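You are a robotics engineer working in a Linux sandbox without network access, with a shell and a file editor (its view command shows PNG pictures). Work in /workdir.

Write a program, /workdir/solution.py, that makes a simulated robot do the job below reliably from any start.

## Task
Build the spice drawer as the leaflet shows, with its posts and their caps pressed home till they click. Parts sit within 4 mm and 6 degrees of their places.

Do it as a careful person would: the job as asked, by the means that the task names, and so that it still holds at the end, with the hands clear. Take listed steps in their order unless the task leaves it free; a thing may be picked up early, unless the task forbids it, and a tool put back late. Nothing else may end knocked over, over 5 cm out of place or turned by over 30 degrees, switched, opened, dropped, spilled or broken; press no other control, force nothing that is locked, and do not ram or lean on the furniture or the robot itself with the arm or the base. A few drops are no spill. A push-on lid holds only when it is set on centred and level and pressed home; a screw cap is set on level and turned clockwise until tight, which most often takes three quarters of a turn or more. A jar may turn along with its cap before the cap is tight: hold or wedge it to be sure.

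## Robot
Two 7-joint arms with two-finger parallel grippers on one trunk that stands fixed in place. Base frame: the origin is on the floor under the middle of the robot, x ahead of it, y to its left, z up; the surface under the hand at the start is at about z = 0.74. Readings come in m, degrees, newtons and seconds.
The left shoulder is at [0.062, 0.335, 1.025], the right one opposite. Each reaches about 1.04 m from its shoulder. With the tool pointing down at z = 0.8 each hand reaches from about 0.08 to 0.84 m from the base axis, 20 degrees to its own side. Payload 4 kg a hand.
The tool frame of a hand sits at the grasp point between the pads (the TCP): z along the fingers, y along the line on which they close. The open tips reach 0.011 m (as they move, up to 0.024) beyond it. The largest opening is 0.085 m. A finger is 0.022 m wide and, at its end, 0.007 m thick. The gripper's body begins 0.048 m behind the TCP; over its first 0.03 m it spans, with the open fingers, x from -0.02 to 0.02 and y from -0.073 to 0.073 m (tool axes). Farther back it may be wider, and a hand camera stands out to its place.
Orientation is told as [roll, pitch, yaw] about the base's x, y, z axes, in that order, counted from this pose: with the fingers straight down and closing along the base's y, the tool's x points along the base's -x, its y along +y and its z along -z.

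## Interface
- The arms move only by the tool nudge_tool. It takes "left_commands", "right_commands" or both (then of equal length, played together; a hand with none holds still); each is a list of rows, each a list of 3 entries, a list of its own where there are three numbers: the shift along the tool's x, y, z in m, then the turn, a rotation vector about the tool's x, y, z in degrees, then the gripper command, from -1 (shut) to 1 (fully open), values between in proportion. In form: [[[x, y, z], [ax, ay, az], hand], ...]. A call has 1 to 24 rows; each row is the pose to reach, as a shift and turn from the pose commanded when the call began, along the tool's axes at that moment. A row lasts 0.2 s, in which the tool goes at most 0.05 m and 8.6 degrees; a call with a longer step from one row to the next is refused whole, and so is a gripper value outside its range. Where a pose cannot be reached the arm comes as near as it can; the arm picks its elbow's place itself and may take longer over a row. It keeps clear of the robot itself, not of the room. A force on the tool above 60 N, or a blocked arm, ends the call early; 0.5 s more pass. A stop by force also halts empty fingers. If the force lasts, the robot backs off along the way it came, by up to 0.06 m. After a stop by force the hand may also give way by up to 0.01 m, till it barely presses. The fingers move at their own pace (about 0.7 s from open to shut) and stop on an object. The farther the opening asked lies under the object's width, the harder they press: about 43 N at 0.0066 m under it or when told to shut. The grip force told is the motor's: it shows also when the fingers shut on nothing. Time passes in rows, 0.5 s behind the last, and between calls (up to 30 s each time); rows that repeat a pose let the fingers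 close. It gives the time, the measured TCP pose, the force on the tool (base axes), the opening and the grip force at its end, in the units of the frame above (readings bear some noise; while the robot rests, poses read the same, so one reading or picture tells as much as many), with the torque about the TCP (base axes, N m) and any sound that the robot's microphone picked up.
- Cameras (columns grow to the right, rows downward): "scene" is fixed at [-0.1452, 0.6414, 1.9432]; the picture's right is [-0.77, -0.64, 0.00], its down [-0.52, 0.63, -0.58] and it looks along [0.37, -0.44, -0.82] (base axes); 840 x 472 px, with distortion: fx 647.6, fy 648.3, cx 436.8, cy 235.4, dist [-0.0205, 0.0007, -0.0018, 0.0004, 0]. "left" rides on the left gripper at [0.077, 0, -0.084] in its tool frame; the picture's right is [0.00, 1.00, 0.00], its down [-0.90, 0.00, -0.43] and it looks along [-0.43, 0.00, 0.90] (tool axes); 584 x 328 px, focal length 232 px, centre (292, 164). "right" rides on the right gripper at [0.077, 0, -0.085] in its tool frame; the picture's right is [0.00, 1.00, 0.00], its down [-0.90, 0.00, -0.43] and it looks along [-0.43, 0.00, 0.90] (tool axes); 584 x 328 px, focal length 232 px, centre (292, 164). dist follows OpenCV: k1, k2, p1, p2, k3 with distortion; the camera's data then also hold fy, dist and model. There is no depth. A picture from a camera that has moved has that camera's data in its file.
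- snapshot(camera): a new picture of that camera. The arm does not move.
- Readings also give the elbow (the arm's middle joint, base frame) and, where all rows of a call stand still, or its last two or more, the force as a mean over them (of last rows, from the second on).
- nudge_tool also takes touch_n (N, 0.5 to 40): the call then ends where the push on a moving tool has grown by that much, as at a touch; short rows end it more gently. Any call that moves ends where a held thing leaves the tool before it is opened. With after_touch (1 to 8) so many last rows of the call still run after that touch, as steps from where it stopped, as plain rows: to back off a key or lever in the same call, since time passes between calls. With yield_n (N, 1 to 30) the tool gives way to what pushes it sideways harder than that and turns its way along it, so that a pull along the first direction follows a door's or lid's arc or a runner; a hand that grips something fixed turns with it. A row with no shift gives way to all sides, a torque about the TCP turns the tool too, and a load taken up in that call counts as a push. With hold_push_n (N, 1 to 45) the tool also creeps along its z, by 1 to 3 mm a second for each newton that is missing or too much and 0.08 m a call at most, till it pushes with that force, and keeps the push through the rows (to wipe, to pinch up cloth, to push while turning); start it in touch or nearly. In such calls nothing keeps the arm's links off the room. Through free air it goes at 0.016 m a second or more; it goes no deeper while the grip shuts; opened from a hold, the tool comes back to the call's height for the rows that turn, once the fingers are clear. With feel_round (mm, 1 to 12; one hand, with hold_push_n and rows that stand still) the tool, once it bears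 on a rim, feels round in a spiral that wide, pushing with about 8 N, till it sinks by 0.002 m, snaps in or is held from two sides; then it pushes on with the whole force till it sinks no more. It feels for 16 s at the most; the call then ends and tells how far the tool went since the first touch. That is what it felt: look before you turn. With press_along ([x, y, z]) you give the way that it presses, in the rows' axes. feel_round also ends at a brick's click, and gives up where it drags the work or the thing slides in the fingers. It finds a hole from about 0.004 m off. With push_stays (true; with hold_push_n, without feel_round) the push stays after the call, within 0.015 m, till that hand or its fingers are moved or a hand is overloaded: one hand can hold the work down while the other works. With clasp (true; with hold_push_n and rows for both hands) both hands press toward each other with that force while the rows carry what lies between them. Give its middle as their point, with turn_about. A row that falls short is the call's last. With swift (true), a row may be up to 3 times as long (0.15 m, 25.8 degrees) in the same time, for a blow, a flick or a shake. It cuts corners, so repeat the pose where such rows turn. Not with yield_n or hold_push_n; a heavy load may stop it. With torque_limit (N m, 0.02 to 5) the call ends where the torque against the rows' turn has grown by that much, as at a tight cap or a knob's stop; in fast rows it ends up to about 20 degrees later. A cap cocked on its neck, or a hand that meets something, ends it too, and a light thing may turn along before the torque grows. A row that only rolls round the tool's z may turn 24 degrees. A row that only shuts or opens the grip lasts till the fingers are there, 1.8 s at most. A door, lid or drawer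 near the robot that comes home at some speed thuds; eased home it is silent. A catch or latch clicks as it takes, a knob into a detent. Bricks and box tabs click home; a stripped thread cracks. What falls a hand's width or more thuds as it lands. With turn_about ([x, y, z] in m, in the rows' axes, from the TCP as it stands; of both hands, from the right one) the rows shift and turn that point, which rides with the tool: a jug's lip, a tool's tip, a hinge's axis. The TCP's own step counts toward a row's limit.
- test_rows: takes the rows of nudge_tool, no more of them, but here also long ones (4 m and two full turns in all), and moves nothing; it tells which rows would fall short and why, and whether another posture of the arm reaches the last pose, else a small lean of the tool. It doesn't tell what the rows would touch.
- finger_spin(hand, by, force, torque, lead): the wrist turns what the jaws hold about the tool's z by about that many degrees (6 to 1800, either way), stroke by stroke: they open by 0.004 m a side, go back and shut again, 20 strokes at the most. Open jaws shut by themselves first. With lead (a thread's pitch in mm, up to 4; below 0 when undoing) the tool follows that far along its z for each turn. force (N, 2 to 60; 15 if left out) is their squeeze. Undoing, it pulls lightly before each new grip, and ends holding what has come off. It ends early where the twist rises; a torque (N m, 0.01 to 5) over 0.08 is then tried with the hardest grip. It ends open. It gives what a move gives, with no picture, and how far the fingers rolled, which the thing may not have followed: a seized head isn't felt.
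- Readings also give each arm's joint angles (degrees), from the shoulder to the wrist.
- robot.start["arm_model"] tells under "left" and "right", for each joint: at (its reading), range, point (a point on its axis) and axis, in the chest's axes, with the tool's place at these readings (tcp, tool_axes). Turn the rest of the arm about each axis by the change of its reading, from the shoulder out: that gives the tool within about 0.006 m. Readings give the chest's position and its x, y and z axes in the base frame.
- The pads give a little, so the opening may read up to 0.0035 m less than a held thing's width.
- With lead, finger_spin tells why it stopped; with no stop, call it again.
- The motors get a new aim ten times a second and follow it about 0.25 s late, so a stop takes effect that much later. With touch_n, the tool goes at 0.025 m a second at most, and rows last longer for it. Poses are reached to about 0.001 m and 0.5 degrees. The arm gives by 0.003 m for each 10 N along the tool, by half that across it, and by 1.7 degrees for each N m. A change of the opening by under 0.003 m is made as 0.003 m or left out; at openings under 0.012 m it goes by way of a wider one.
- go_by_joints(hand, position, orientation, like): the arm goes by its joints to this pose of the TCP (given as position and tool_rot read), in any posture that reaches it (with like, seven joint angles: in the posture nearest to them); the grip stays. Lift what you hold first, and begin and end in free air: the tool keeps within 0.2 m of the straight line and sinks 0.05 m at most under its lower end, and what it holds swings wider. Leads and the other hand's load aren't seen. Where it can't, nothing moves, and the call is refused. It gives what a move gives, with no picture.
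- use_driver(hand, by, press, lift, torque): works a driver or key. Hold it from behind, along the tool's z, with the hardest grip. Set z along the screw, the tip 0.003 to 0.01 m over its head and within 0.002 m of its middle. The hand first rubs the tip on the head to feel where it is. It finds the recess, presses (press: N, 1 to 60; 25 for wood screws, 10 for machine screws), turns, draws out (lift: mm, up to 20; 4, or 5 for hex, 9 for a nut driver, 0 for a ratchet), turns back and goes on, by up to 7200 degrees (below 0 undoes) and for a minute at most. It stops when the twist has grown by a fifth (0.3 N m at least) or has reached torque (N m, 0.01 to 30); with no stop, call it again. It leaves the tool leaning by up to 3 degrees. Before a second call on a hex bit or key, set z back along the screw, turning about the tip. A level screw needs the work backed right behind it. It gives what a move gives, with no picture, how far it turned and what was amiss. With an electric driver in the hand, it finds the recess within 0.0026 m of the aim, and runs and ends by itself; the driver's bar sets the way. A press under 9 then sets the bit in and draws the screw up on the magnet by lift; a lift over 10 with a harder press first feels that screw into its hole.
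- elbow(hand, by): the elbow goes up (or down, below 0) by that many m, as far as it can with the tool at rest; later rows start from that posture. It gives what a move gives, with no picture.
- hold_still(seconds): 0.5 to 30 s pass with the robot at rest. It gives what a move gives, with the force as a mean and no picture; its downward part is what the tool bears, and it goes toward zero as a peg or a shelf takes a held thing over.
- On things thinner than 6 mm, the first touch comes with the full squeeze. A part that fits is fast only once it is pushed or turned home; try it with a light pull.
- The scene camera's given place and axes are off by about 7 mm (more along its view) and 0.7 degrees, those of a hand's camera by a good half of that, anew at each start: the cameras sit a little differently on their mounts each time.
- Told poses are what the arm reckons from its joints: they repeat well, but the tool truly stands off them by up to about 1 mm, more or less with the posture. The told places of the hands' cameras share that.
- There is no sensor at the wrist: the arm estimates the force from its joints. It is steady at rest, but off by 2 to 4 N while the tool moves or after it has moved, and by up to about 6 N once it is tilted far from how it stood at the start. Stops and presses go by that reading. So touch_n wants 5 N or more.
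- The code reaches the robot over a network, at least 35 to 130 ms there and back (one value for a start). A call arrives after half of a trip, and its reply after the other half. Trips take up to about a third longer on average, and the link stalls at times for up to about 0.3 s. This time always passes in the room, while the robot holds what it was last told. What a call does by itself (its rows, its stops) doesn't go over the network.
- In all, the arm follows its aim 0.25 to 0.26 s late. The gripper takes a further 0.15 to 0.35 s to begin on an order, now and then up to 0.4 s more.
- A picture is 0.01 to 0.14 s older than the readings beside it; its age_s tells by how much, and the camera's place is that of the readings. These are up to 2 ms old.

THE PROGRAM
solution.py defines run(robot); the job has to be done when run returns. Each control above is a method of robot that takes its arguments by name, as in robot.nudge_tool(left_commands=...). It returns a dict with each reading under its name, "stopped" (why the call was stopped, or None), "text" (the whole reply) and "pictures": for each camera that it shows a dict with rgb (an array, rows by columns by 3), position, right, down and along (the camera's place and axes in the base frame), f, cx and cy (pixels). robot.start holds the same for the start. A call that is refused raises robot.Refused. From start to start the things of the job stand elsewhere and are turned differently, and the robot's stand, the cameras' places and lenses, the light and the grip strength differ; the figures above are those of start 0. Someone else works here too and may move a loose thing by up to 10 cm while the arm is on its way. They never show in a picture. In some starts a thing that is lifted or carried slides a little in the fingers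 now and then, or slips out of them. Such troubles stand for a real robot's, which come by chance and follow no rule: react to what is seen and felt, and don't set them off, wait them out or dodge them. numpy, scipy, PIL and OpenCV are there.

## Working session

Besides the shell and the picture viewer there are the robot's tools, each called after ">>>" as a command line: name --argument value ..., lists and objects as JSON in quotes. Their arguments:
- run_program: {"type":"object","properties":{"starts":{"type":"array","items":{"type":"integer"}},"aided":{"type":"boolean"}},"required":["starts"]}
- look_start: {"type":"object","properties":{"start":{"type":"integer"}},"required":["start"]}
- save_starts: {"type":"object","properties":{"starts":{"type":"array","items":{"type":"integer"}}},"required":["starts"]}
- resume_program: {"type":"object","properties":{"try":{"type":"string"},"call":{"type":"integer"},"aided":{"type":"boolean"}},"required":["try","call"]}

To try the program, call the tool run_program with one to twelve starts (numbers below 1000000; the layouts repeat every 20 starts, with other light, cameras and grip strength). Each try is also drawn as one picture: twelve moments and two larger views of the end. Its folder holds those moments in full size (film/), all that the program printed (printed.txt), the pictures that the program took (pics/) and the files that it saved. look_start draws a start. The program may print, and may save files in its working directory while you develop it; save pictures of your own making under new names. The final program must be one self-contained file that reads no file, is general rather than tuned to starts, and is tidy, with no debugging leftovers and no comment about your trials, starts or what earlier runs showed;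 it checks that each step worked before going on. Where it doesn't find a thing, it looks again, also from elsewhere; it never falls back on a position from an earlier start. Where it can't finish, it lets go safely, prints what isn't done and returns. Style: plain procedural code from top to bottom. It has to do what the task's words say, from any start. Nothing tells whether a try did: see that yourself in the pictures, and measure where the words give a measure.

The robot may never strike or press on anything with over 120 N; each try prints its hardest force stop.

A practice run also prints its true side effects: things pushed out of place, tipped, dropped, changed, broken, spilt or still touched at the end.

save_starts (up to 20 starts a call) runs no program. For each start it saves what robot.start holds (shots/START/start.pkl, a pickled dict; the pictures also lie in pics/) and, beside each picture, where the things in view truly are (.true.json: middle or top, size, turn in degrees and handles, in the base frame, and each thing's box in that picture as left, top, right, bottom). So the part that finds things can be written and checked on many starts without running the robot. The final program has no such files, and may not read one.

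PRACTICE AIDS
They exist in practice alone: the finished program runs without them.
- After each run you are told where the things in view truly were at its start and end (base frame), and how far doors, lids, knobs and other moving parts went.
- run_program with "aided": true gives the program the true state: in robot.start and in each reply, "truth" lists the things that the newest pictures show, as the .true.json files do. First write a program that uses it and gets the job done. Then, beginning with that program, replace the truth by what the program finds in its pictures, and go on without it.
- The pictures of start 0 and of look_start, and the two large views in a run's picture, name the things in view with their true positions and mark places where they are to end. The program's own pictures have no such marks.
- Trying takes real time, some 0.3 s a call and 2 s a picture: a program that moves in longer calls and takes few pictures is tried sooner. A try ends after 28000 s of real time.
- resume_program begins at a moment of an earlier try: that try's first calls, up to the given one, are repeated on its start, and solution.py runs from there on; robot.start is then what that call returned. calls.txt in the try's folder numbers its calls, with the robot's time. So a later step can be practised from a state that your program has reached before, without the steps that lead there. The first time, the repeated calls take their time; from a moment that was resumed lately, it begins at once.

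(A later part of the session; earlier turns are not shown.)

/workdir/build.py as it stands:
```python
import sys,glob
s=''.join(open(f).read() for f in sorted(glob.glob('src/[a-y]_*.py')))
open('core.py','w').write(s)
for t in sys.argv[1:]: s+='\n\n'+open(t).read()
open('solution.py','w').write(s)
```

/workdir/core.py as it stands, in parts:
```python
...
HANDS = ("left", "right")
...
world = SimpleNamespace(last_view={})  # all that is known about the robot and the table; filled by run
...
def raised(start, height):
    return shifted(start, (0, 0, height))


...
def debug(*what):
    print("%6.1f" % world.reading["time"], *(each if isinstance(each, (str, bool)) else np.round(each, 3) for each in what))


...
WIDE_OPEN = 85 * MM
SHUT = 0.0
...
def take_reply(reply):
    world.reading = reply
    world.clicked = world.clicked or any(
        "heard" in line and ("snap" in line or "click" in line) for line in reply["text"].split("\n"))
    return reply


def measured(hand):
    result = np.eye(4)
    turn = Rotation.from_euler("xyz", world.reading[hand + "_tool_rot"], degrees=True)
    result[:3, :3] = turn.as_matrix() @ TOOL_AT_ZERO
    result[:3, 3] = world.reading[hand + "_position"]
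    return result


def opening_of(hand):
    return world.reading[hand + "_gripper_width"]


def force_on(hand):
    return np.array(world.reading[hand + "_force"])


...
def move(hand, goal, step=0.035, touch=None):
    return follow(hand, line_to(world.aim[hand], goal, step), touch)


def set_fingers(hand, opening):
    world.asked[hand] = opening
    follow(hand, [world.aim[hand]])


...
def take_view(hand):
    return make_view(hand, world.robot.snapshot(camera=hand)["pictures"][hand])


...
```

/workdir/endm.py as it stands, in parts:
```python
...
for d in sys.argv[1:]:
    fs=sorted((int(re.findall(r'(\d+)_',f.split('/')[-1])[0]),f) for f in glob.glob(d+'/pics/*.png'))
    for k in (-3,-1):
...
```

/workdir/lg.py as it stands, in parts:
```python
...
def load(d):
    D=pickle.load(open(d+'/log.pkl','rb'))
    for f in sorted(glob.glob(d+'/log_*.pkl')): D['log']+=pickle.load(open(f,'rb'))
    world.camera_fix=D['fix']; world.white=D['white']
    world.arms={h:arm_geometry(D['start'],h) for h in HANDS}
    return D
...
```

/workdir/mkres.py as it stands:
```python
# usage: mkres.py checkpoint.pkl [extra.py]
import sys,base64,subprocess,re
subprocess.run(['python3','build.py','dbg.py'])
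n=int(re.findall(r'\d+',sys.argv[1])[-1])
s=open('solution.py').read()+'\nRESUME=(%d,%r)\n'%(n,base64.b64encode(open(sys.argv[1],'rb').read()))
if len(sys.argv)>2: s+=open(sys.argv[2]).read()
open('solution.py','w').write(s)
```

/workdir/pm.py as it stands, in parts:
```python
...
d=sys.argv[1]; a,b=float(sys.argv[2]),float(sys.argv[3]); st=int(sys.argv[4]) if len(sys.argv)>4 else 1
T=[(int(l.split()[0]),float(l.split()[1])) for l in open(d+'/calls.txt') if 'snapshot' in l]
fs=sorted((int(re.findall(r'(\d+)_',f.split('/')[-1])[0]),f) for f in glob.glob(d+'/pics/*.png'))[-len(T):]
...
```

View /workdir/o.png

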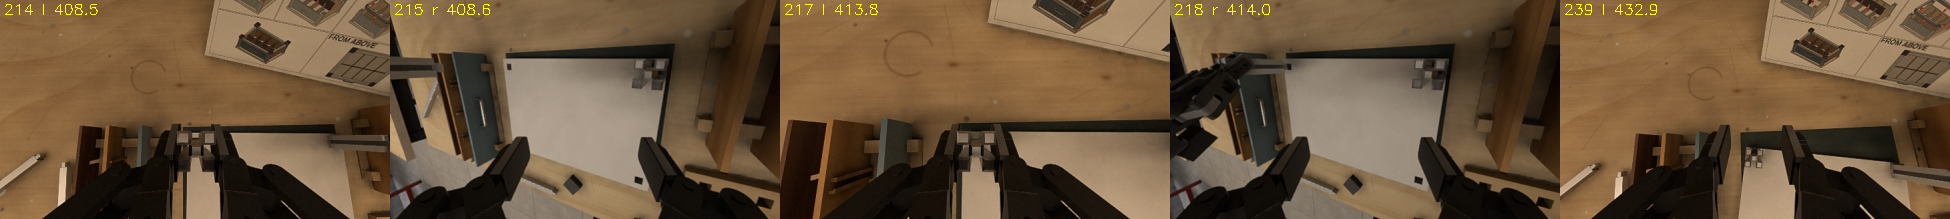

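```bash
cd /workdir; cat > t64.py <<'EOF'
from lg import *
import sys
D=load(sys.argv[1]); last={}
for e in D['log']:
    t=e['read']['time']
    if not float(sys.argv[2])<t<float(sys.argv[3]) or not e['truth']: continue
    for o in e['truth']:
        k=(o['name'],o.get('id'))
        if 'bottom' in o['name'] or 'mat' in o['name']:
            s=str({a:b for a,b in o.items() if a not in('box','name','size','handles')})
            if last.get(o['name'])!=s: print(t,o['name'],s); last[o['name']]=s
print({o['name'] for e in D['log'] for o in e['truth'] or []})
EOF
python3 t64.py runs/039_start358 0 700; grep -n "pull\|site" runs/039_start358/debug.txt | cut -c1-150; python3 t64.py runs/036_start318 0 700;  grep -n "pull\|site" runs/036_start318/debug.txt | cut -c1-150;  grep -n "pull\|site" runs/028_start118/debug.txt | cut -c1-150
```

```text
14.1 drawer bottom {'centre': [0.685, 0.0, 0.751], 'yaw': -90.0, 'tilt': 0, 'foot_top_z': [0.743, 0.759]}
332.3 drawer bottom {'centre': [0.677, 0.0, 0.751], 'yaw': -91.0, 'tilt': 0, 'foot_top_z': [0.743, 0.759]}
432.8 drawer bottom {'centre': [0.642, 0.012, 0.757], 'yaw': -98.0, 'tilt': 3, 'foot_top_z': [0.743, 0.77]}
533.5 drawer bottom {'centre': [0.669, -0.001, 0.751], 'yaw': -90.0, 'tilt': 0, 'foot_top_z': [0.743, 0.759]}
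{'drawer side', 'short rail', 'long divider', 'corner post', 'drawer back', 'short divider', 'long rail', 'drawer front', 'drawer bottom'}
25: 150.7 site [-0.01  0.    0.  ] -89.961
63: 323.1   pull [-4.5 -1.9  0.1] [ 0.09 -0.4  -0.67] [ 4.4 -1.9 -0.3] [-0.04  0.01 -0.29]
64: 324.5   pull [-11.7  -2.9   0. ] [ 0.19 -0.4  -0.95] [ 4.4 -1.3 -0.8] [-0.16  0.13 -0.34]
105: 501.3   pull [ 6.5 -0.4 -0.2] [-0.07  0.21  0.99] [-3.1 -2.5  0.4] [-0.19  0.04  0.28]
106: 502.7   pull [13.7 -0.8 -0.2] [-0.09  0.11  2.29] [-2.4 -1.2  0. ] [-0.18 -0.12  0.29]
107: 504.1   pull [19.8 -0.4 -0.8] [0.01 0.1  3.5 ] [-2.9 -0.7  0.4] [-0.15  0.06  0.3 ]
108: 505.4   pull [26.  -0.1 -0.7] [0.03 0.3  4.5 ] [-4.7 -1.6  0.8] [-0.08  0.05  0.41]
109: 506.8   pull [32.5 -0.2 -0.8] [0.14 0.39 5.61] [-4.4  0.1  0.9] [-0.31  0.14  0.52]
110: 508.2   pull [39.  -0.2 -0.7] [0.14 0.49 6.61] [-5.5  0.4  0.5] [-0.25  0.09  0.33]
111: 509.6   pull [46.1 -0.4 -0.8] [0.13 0.39 7.71] [-3.8  0.6  0.1] [-0.38  0.23  0.44]
13.5 drawer bottom {'centre': [0.685, 0.0, 0.751], 'yaw': -90.0, 'tilt': 0, 'foot_top_z': [0.743, 0.759]}
351.0 drawer bottom {'centre': [0.677, -0.001, 0.751], 'yaw': -91.0, 'tilt': 0, 'foot_top_z': [0.743, 0.759]}
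436.9 drawer bottom {'centre': [0.649, 0.005, 0.751], 'yaw': -97.0, 'tilt': 0, 'foot_top_z': [0.743, 0.759]}
522.9 drawer bottom {'centre': [0.67, -0.003, 0.751], 'yaw': -89.0, 'tilt': 0, 'foot_top_z': [0.743, 0.759]}
{'long rail', 'short divider', 'short rail', 'drawer bottom', 'drawer side', 'drawer back', 'long divider', 'corner post', 'drawer front'}
27: 166.9 site [-0.01  0.    0.  ] -89.957
71: 341.5   pull [-4.5 -2.   0.1] [ 0.09 -0.3  -0.57] [ 4.1 -1.4 -1. ] [ 0.18 -0.03 -0.25]
72: 343.0   pull [-11.   -2.3   0. ] [ 0.09 -0.3  -0.77] [ 4.7 -1.7 -0.8] [ 0.3 -0.1 -0.4]
101: 503.5   pull [ 5.1  0.  -0.1] [-0.06  0.41  0.89] [-3.9  0.2  2. ] [-0.13  0.08  0.16]
102: 504.9   pull [12.6  0.8 -0.3] [0.03 0.3  2.4 ] [-4.6 -0.1  3.2] [-0.14 -0.14  0.14]
103: 506.3   pull [18.4  1.2 -0.1] [-0.06  0.51  3.39] [-4.3 -0.2  1.8] [-0.2   0.21  0.16]
104: 507.6   pull [25.5  2.1 -0.1] [-0.07  0.41  4.49] [-3.3 -0.5  1.8] [-0.15  0.09  0.28]
105: 509.0   pull [31.7  2.4 -0.2] [0.02 0.3  5.7 ] [-6.4 -0.9  2.6] [-0.09 -0.04  0.24]
106: 510.4   pull [39.3  3.1 -0.4] [0.02 0.3  6.8 ] [-5.4 -0.3  2.7] [-0.15  0.04  0.42]
25: 148.8 site [-0.01  0.    0.  ] -89.978
65: 320.9   pull [-5.  -1.7  0. ] [ 0.1  -0.2  -0.67] [ 5.1 -1.9 -0.3] [ 0.1   0.22 -0.08]
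66: 322.2   pull [-12.8  -1.6   0. ] [ 0.09 -0.3  -0.97] [ 7.7 -1.3  0.4] [ 0.06  0.5  -0.32]
```

```bash
cd /workdir; cat > pb.py <<'EOF'
# pb.py RUN t... : big pictures nearest to these times
import cv2,glob,re,numpy as np,sys
d=sys.argv[1]
T=[(int(l.split()[0]),float(l.split()[1])) for l in open(d+'/calls.txt') if 'snapshot' in l]
fs=sorted((int(re.findall(r'(\d+)_',f.split('/')[-1])[0]),f) for f in glob.glob(d+'/pics/*.png'))[-len(T):]
ims=[]
for t in map(float,sys.argv[2:]):
    i=int(np.argmin([abs(x[1]-t) for x in T])); im=cv2.resize(cv2.imread(fs[i][1]),None,fx=1.5,fy=1.5,interpolation=cv2.INTER_CUBIC)
    cv2.putText(im,'%s %s'%(T[i][1],fs[i][1].split('/')[-1]),(3,14),0,0.5,(0,255,255),1); ims.append(im)
ims+=[ims[0]*0]*(len(ims)%2)
cv2.imwrite('o.png',np.vstack([np.hstack(ims[i:i+2]) for i in range(0,len(ims),2)]))
EOF
grep snapshot runs/039_start358/calls.txt | awk '$2>325 && $2<480' | awk '{printf "%s ",$2}'; python3 pb.py runs/039_start358 332.4 414.0 462 466 472 478
```

```text
332.4 334.6 338.6 341.0 343.0 346.1 348.9 375.6 377.9 382.1 408.5 408.6 413.8 414.0 432.9 460.8 463.0 466.6 469.8 471.8 475.7 478.5 
```

View /workdir/o.png

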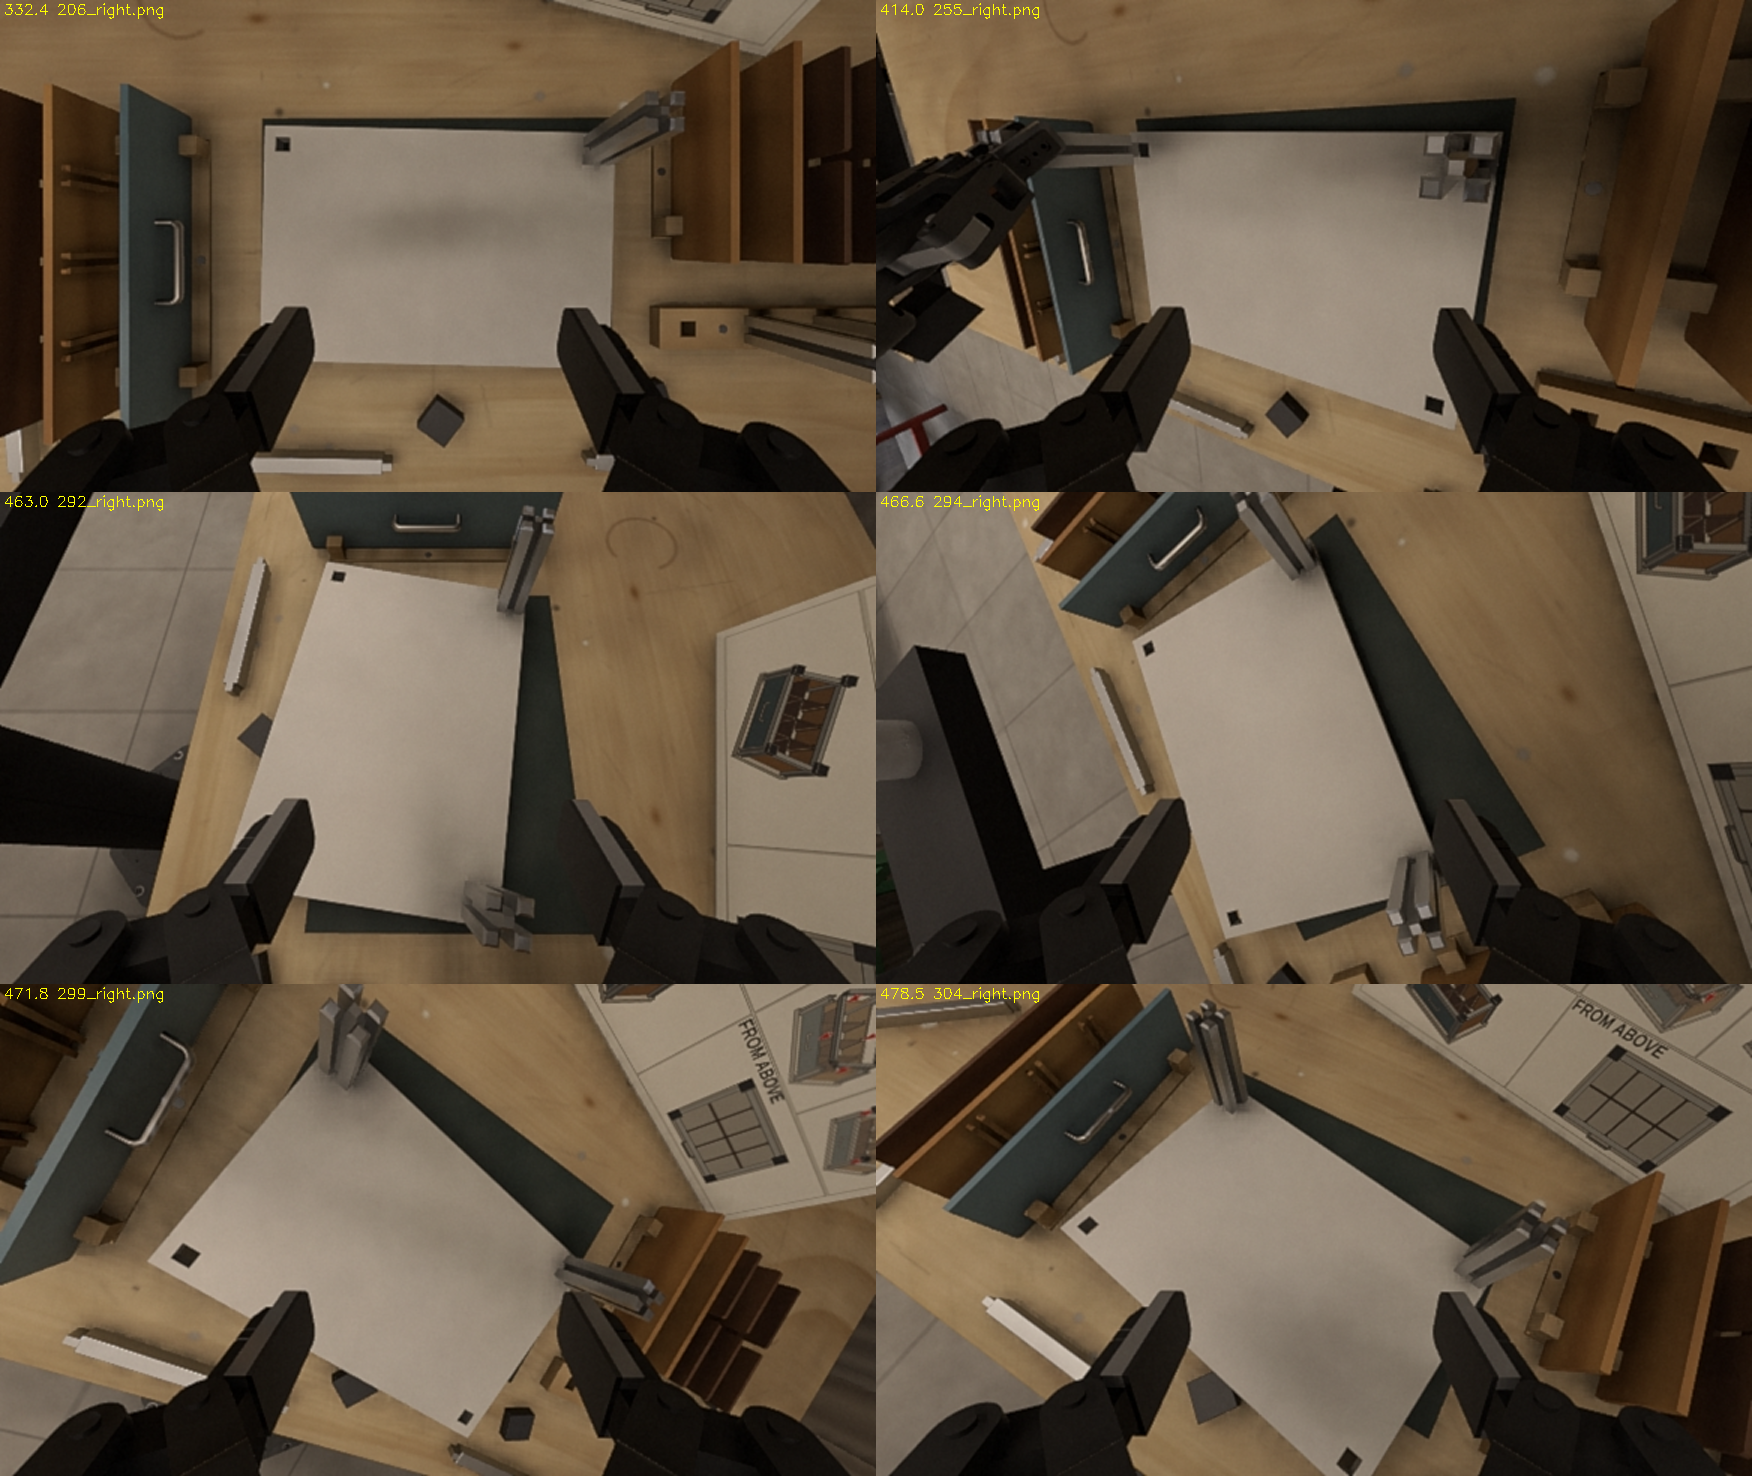

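```bash
cd /workdir; grep CK runs/039_start358/debug.txt | head -4; cat > ex6.py <<'EOF'

RESUME=(222,RESUME[1])
def tr(tag):
    r=world.robot.snapshot(camera='right')
    b=[o for o in r['truth'] if 'bottom' in o['name']]
    debug(tag,measured('left')[:3,3]*1e3,force_on('left'),world.reading['left_moment'],opening_of('left')*1e3,str([(o['centre'],o['yaw'],o['tilt']) for o in b]),world.clicked)
def resumed():
    world.aim={h:measured(h) for h in HANDS}; world.asked={'left':SHUT,'right':WIDE_OPEN}; world.clicked=False
    tr('start')
    for i in range(16):
        move('left',raised(world.aim['left'],-0.0025)); tr('down')
        if world.clicked: break
    move('left',measured('left')); tr('eased')
    set_fingers('left',0.04); tr('open')
    take_reply(world.robot.hold_still(seconds=1)); tr('later')
EOF
python3 mkres.py $(ls runs/039_start358/ck_*.pkl | sed -n 2p) ex6.py
```

```text
CK 109 221.3
CK 186 348.8
CK 308 561.2
CK 357 636.3
```

>>> resume_program --try "039_start358" --call 222 --aided true

```text
start 358: the program ran to its end; ended at 427 s after 18 calls; force stops 0; side effects: none; picture: runs/040_start358/film.png
truly, at the start (base frame, m): drawer bottom middle [0.685, 0.0, 0.751], turned -90.0 degrees; drawer front middle [0.665, 0.218, 0.777], turned 0.0 degrees; drawer back middle [0.665, 0.278, 0.777], turned -180.0 degrees; drawer side middle [0.745, -0.215, 0.777], turned 0.0 degrees; long rail middle [0.599, 0.382, 0.747], turned -176.0 degrees; short rail middle [0.818, 0.066, 0.747], turned 86.0 degrees; drawer side middle [0.745, -0.26, 0.777], turned 0.0 degrees; long rail middle [0.663, 0.542, 0.747], turned 129.0 degrees; short rail middle [0.48, -0.212, 0.747], turned 85.0 degrees; short divider middle [0.745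, -0.305, 0.773], turned 0.0 degrees; short divider middle [0.745, -0.35, 0.773], turned 0.0 degrees; short divider middle [0.744, -0.394, 0.773], turned 0.0 degrees; long divider middle [0.665, 0.33, 0.773], turned 0.0 degrees; corner post middle [0.605, -0.22, 0.796], turned -90.0 degrees; corner post middle [0.605, -0.28, 0.796], turned -90.0 degrees; corner post middle [0.605, -0.34, 0.796], turned -90.0 degrees
truly, at the end (base frame, m): drawer bottom middle [0.677, 0.0, 0.751], turned -91.0 degrees; drawer front middle [0.665, 0.218, 0.777], turned 0.0 degrees; drawer back middle [0.665, 0.278, 0.777], turned -180.0 degrees; drawer side middle [0.745, -0.215, 0.777], turned 0.0 degrees; long rail middle [0.599, 0.382, 0.747], turned -176.0 degrees; short rail middle [0.484, 0.12, 0.747], turned 89.0 degrees; drawer side middle [0.745, -0.26, 0.777], turned 0.0 degrees; long rail middle [0.663, 0.542, 0.747], turned 129.0 degrees; short rail middle [0.48, -0.212, 0.747], turned 85.0 degrees; short divider middle [0.745, -0.305, 0.773], turned 0.0 degrees; short divider middle [0.745, -0.35, 0.773], turned 0.0 degrees; short divider middle [0.744, -0.394, 0.773], turned 0.0 degrees; long divider middle [0.665, 0.33, 0.773], turned 0.0 degrees; corner post middle [0.76, -0.138, 0.799], turned -2.0 degrees; corner post middle [0.766, 0.133, 0.799], turned -1.0 degrees; corner post middle [0.605, -0.34, 0.796], turned -90.0 degrees
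DONE 2
```

```bash
cd /workdir; cat runs/040_start358/debug.txt | cut -c1-190
```

```text
 419.1 start [763.6 133.3 841.5] [-2.1  0.7 -1.5] [ 0.08 -0.1  -0.12] 24.0 [([0.677, 0.0, 0.751], -91.0, 0)] False
 420.0 down [763.7 133.3 841.4] [-2.7  1.   1.5] [ 0.1  -0.05 -0.11] 24.0 [([0.677, 0.0, 0.751], -91.0, 0)] False
 420.9 down [763.7 133.2 841.3] [-4.1  1.6  5. ] [ 0.15  0.06 -0.11] 24.0 [([0.677, 0.0, 0.751], -91.0, 0)] False
 421.8 down [763.7 133.1 841.3] [-5.1  1.9  7.6] [ 0.19  0.13 -0.1 ] 24.0 [([0.677, 0.0, 0.751], -91.0, 0)] False
 422.6 down [764.  133.  841.1] [-6.2  2.4 10.9] [ 0.18  0.14 -0.1 ] 24.0 [([0.677, 0.0, 0.751], -91.0, 0)] False
 423.5 down [763.8 133.4 839.9] [-6.2  2.5 11.4] [ 0.21 -0.08 -0.11] 24.0 [([0.677, 0.0, 0.751], -91.0, 0)] True
 424.4 eased [763.8 133.4 839.9] [-2.8  0.9 -0.7] [ 0.12 -0.21 -0.18] 24.0 [([0.677, 0.0, 0.751], -91.0, 0)] True
 425.7 open [763.7 133.4 839.8] [-2.3  0.6 -0.9] [ 0.13 -0.18 -0.16] 40.0 [([0.677, 0.0, 0.751], -91.0, 0)] True
 427.4 later [763.7 133.4 839.9] [-2.3  0.6 -0.9] [ 0.13 -0.19 -0.17] 40.0 [([0.677, 0.0, 0.751], -91.0, 0)] True
```

```bash
cd /workdir && ls && wc -l src/*.py && ls runs | tail -20
```

```text
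a.txt
b.txt
build.py
cal0.py
cal_0_left.pkl
cal_0_right.pkl
ck.py
ck_356.pkl
core.py
dbg.py
dr.py
drop.py
ed.py
endm.py
ev.sh
ex1.py
ex2.py
ex3.py
ex4.py
ex5.py
ex6.py
f0.txt
f1.txt
fa.pkl
fallback_034.py
fb.pkl
fc.py
fcases.pkl
final.py
final_solution.py
fnd.py
fq.txt
g0.txt
g1.txt
h0.txt
h1.txt
inj.py
kin0.py
lg.py
lib0.py
lint.py
mkck.py
mkres.py
mont.py
o.png
o1.png
o_189.png
o_80-6.png
off.py
pb.py
pics
pm.py
runs
shots
show.py
solution.py
src
src_v1
src_v2
src_v3
src_v4
src_v5
start0
summ.py
t1.py
t10.py
t11.py
t2.py
t20.py
t21.py
t22.py
t23.py
t24.py
t25.py
t26.py
t26a.py
t26b.py
t27.py
t3.py
t30.py
t31.py
t32.py
t33.py
t34.py
t35.py
t36.py
t37.py
t38.py
t3b.py
t4.py
t40.py
t41.py
t42.py
t43.py
t44.py
t45.py
t46.py
t47.py
t5.py
t50.py
t51.py
t52.py
t53.py
t54.py
t6.py
t60.py
t61.py
t62.py
t63.py
t64.py
t7.py
t8.py
t9.py
tools.py
tr.py
v
vis0.py
   230 src/a_models.py
   218 src/b_arm.py
   206 src/c_vision.py
   282 src/d_finding.py
   169 src/d_stray.py
   540 src/e_planning.py
   376 src/f_handling.py
   221 src/g_main.py
  2242 total
036_start319
036_start320
036_start321
036_start322
036_start330
037_start320
038_start320
039_start343
039_start344
039_start345
039_start346
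039_start347
039_start348
039_start349
039_start350
039_start351
039_start355
039_start358
039_start359
040_start358
```

```bash
cd /workdir && cat src/g_main.py
```

```text
# ---------------------------------------------------------------- the job


def start_up(robot):
    vars(world).update(robot=robot, reading=robot.start, parts=[], lost=[], fixed=[], missed=[], finds=[], held=None,
                       busy="left", clicked=False, searched=False, troubles=0, ceiling=SAFE_Z, site=None)
    world.aim = {hand: measured(hand) for hand in HANDS}
    world.asked = {hand: WIDE_OPEN for hand in HANDS}
    world.arms = {hand: arm_geometry(robot.start, hand) for hand in HANDS}
    world.camera_fix = {hand: np.eye(4) for hand in HANDS}
    world.white = {hand: np.float32([175, 158, 140]) for hand in HANDS}


def take_stock():
    """Find the bottom, all parts, and what else is on the table."""
    views = []
    for hand in HANDS[::-1]:
        use_hand(hand)
        place, seen = survey(hand)
        views += seen
    if place[0, 1] < 0:
        place = place @ pose(turn=(0, 0, 180))
    world.parts = [changed(new_part("bottom", place), built=True)]
    region = place[:2, 3] + [[-0.32, -0.72], [0.4, 0.72]]
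    for kind in COUNTS:
        find_upright(kind, views, region)
    map_table(views, region)
    world.site = choose_site()
    debug("site", (world.site - world.parts[0].place)[:3, 3], yaw_of(world.site))


def open_places():
    """The kinds and places that are still to be filled, in the leaflet's order, the far ones first."""
    return [(kind, place) for kind, places in STEPS
            for place in sorted(places, key=lambda place: -(world.site @ place)[0, 3])
            if not any(gap_between(part.slot, place)[0] < 0.02 for part in built(kind))]


def fitted_place(kind, place):
    """The dividers follow the ribs, wherever the front and the back have come to sit."""
    if "divider" not in kind:
        return place
    into = inverse(world.parts[0].place)
    front, back = ((into @ built(wall)[0].place)[0, 3] for wall in ("front", "back"))
    turn = -np.degrees((back - front) / (2 * HOLE_Y * MM)) * (kind == "short divider")
    return shifted(place, ((front + back) / 2, 0, 0)) @ pose(turn=(0, 0, turn))


def find_lost(views, point):
    """Bring the lost parts that the views show back among the known ones."""
    lines = lines_in_space(views) if world.lost else []
    for part in sorted(world.lost, key=lambda part: -part.shape.high[0]):
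        if (place := find_anywhere(part, lines, views, point)) is None:
            continue
        world.lost = [other for other in world.lost if other is not part]
        sunk = TABLE_Z - transform(place, part.shape.corners)[:, 2].min()
        part = new_part(part.kind, raised(place, np.clip(sunk, 0, 2 * MM)))
        part.vague = is_astray(part) and np.linalg.norm((middle_of(part) - point)[:2]) > 0.06
        world.parts.append(part)
        world.finds.append(middle_of(part))
        debug("NOTE found", part.kind, middle_of(part), part.place[2, :3], yaw_of(part.place))
        for (kind, seat), turn in product(open_places(), turns_alike(part.kind)):
            home = kind == part.kind and misfit(part, world.parts[0].place @ seat @ turn) < 4 * MM
            if home and (kind not in CLICKING or world.clicked):
                count_as_built(part, seat @ turn)


def look_again(point):
    """Look closely round a point, and bring what is known of the drawer and the parts up to date."""
    hand = OTHER[world.held.hand] if world.held else "left" if point[1] > 0 else "right"
    use_hand(hand)
    set_fingers(hand, WIDE_OPEN)
    views, bottom = look_round(hand, point), world.parts[0]
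    if len(views) < 3:
        return
    if gap_to(bottom, [[*point[:2], TABLE_Z]]) < 0.16:
        try:
            refit_drawer(views, bottom.place)
        except Trouble:
            refit_drawer(views, bottom.place, drawer_guess(views))
    find_lost(views, point)
    doubted = [part for part in world.parts[1:] if np.linalg.norm((middle_of(part) - point)[:2]) < 0.16
               and not (part.built and part.kind in CLICKING or world.held and world.held.part is part)]
    gone = [part for part in doubted if not (sits_well(part, views, 4 * MM) if part.built else is_there(part, views))]
    for part in gone:
        lose(part)
    if gone:
        find_lost(views, point)
    standing = all_but(world.held.part) if world.held else world.parts
    world.ceiling = max(SAFE_Z, *(transform(part.place, part.shape.corners)[:, 2].max() + 0.014 for part in standing))


def search():
    """Look for the lost parts all over the table, first near where they were last."""
    last = middle_of(world.lost[0])
    spots = [np.array([x, y, TABLE_Z]) for x in (0.36, 0.52, 0.68) for y in np.arange(-0.54, 0.55, 0.18)]
    for spot in sorted([last, *spots], key=lambda spot: np.linalg.norm(spot - last)):
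        if world.lost:
            look_again(spot)
    world.searched = True
    world.troubles += bool(world.lost)


def track_down(kind):
    """Search for what is lost, and see from nearer what has only been seen from aside."""
    if world.lost and not (world.searched and loose(kind)):
        search()
    for part in loose():
        if part.vague:
            lose(part)
            look_again(middle_of(part))


def make_room(kind):
    """Park the other kinds of parts that are in the drawer's way, and draw it to its site."""
    for part in loose():
        if part.kind != kind and not part.checked:
            if is_in_the_way(part):
                park(part)
            part.checked = True
    distance, angle = gap_between(world.site, world.parts[0].place)
    if built("post") and (distance > 0.012 or angle > 4):
        pull_drawer()
        look_again(world.site[:3, 3])


def build_in(kind):
    """Set one part of this kind into the drawer; one that has fallen goes first."""
    places = [fitted_place(kind, place) for other, place in open_places() if other == kind]
    parts = [world.held.part] if world.held else list(filter(is_astray, loose(kind))) or loose(kind)
    for place in places:
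        target = world.parts[0].place @ place
        if plan := cheapest(plan_delivery(part, target) for part in parts):
            break
    else:
        if parts and (world.troubles or is_astray(parts[0])):
            park(parts[0])
        raise Trouble(f"no {kind} can be brought to its place", world.parts[0].place[:3, 3])
    debug("BUILD", kind, plan.hand, plan.cost, plan.part.place[:2, 3], "to", target[:2, 3], "heading", heading_of(plan.source),
          "tilt", tilt_of(plan.source), plan.grasp.tool[:3, 3] * 1e3, plan.opening, "HANDOVER" if plan.taker else "")
    if world.held:
        world.held = plan
    else:
        pick(plan)
    use_hand(plan.hand)
    if plan.taker:
        hand_over(plan)
    insert(world.held, place)


def stand_back():
    """Bring both hands up and away; only a part that is properly held stays in the fingers."""
    for hand in sorted(HANDS, key=lambda hand: hand == world.busy):
        if not holds(hand) and world.asked[hand] == SHUT:
            set_fingers(hand, min(opening_of(hand) + 0.01, WIDE_OPEN))
        rise(hand, aloft(world.aim[hand], world.held.grasp)[2, 3] if holds(hand) else world.ceiling + 0.04)
        go_to_rest(hand)


def next_step():
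    """Do the next thing that is due."""
    if world.site is None:
        take_stock()
    if world.held and (world.troubles > 2 or world.held.part.kind != open_places()[0][0]):
        park(world.held.part)
    if not world.held:
        track_down(open_places()[0][0])
        make_room(open_places()[0][0])
    kind = open_places()[0][0]
    checkpoint()
    build_in(kind)
    if kind in ("front", "back") or not open_places():
        look_again(world.parts[0].place[:3, 3])


def assemble():
    """Go step by step; after a trouble stand back, look again and go on. Tells why it gave up."""
    reason = point = None
    for _ in range(80):
        try:
            if reason:
                stand_back()
                if world.parts:
                    look_again(point)
            if world.parts and not open_places():
                return None
            next_step()
            reason, world.troubles = None, 0
        except (Trouble, ValueError, world.robot.Refused) as trouble:
            reason, point = (*trouble.args, measured(world.busy)[:3, 3])[:2]
            debug("TROUBLE", repr(trouble)[:8], reason, point)
            world.troubles += 1
            if world.troubles > 7:
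                break
    return reason or "parts keep coming out of their places"


def wind_up():
    """Set down what is still held, on a free spot or else straight below, and bring the hands clear."""
    if world.held:
        with suppress(Trouble, world.robot.Refused):
            park(world.held.part)
    if plan := world.held:
        with suppress(Trouble, world.robot.Refused):
            move(plan.hand, raised(world.aim[plan.hand], TABLE_Z - world.aim[plan.hand][2, 3]), 0.004, touch=5)
            let_go(plan, passing_opening(plan))
    with suppress(Trouble, world.robot.Refused):
        stand_back()


def run(robot):
    start_up(robot)
    reason = assemble()
    wind_up()
    if reason:
        missing = [f"{count - len(built(kind))} x {kind}" for kind, count in COUNTS.items() if count > len(built(kind))]
        print(f"Not done, because {reason}. Still to be set in: {', '.join(missing) or 'nothing'}.")
    else:
        print("The spice drawer is built.")
```

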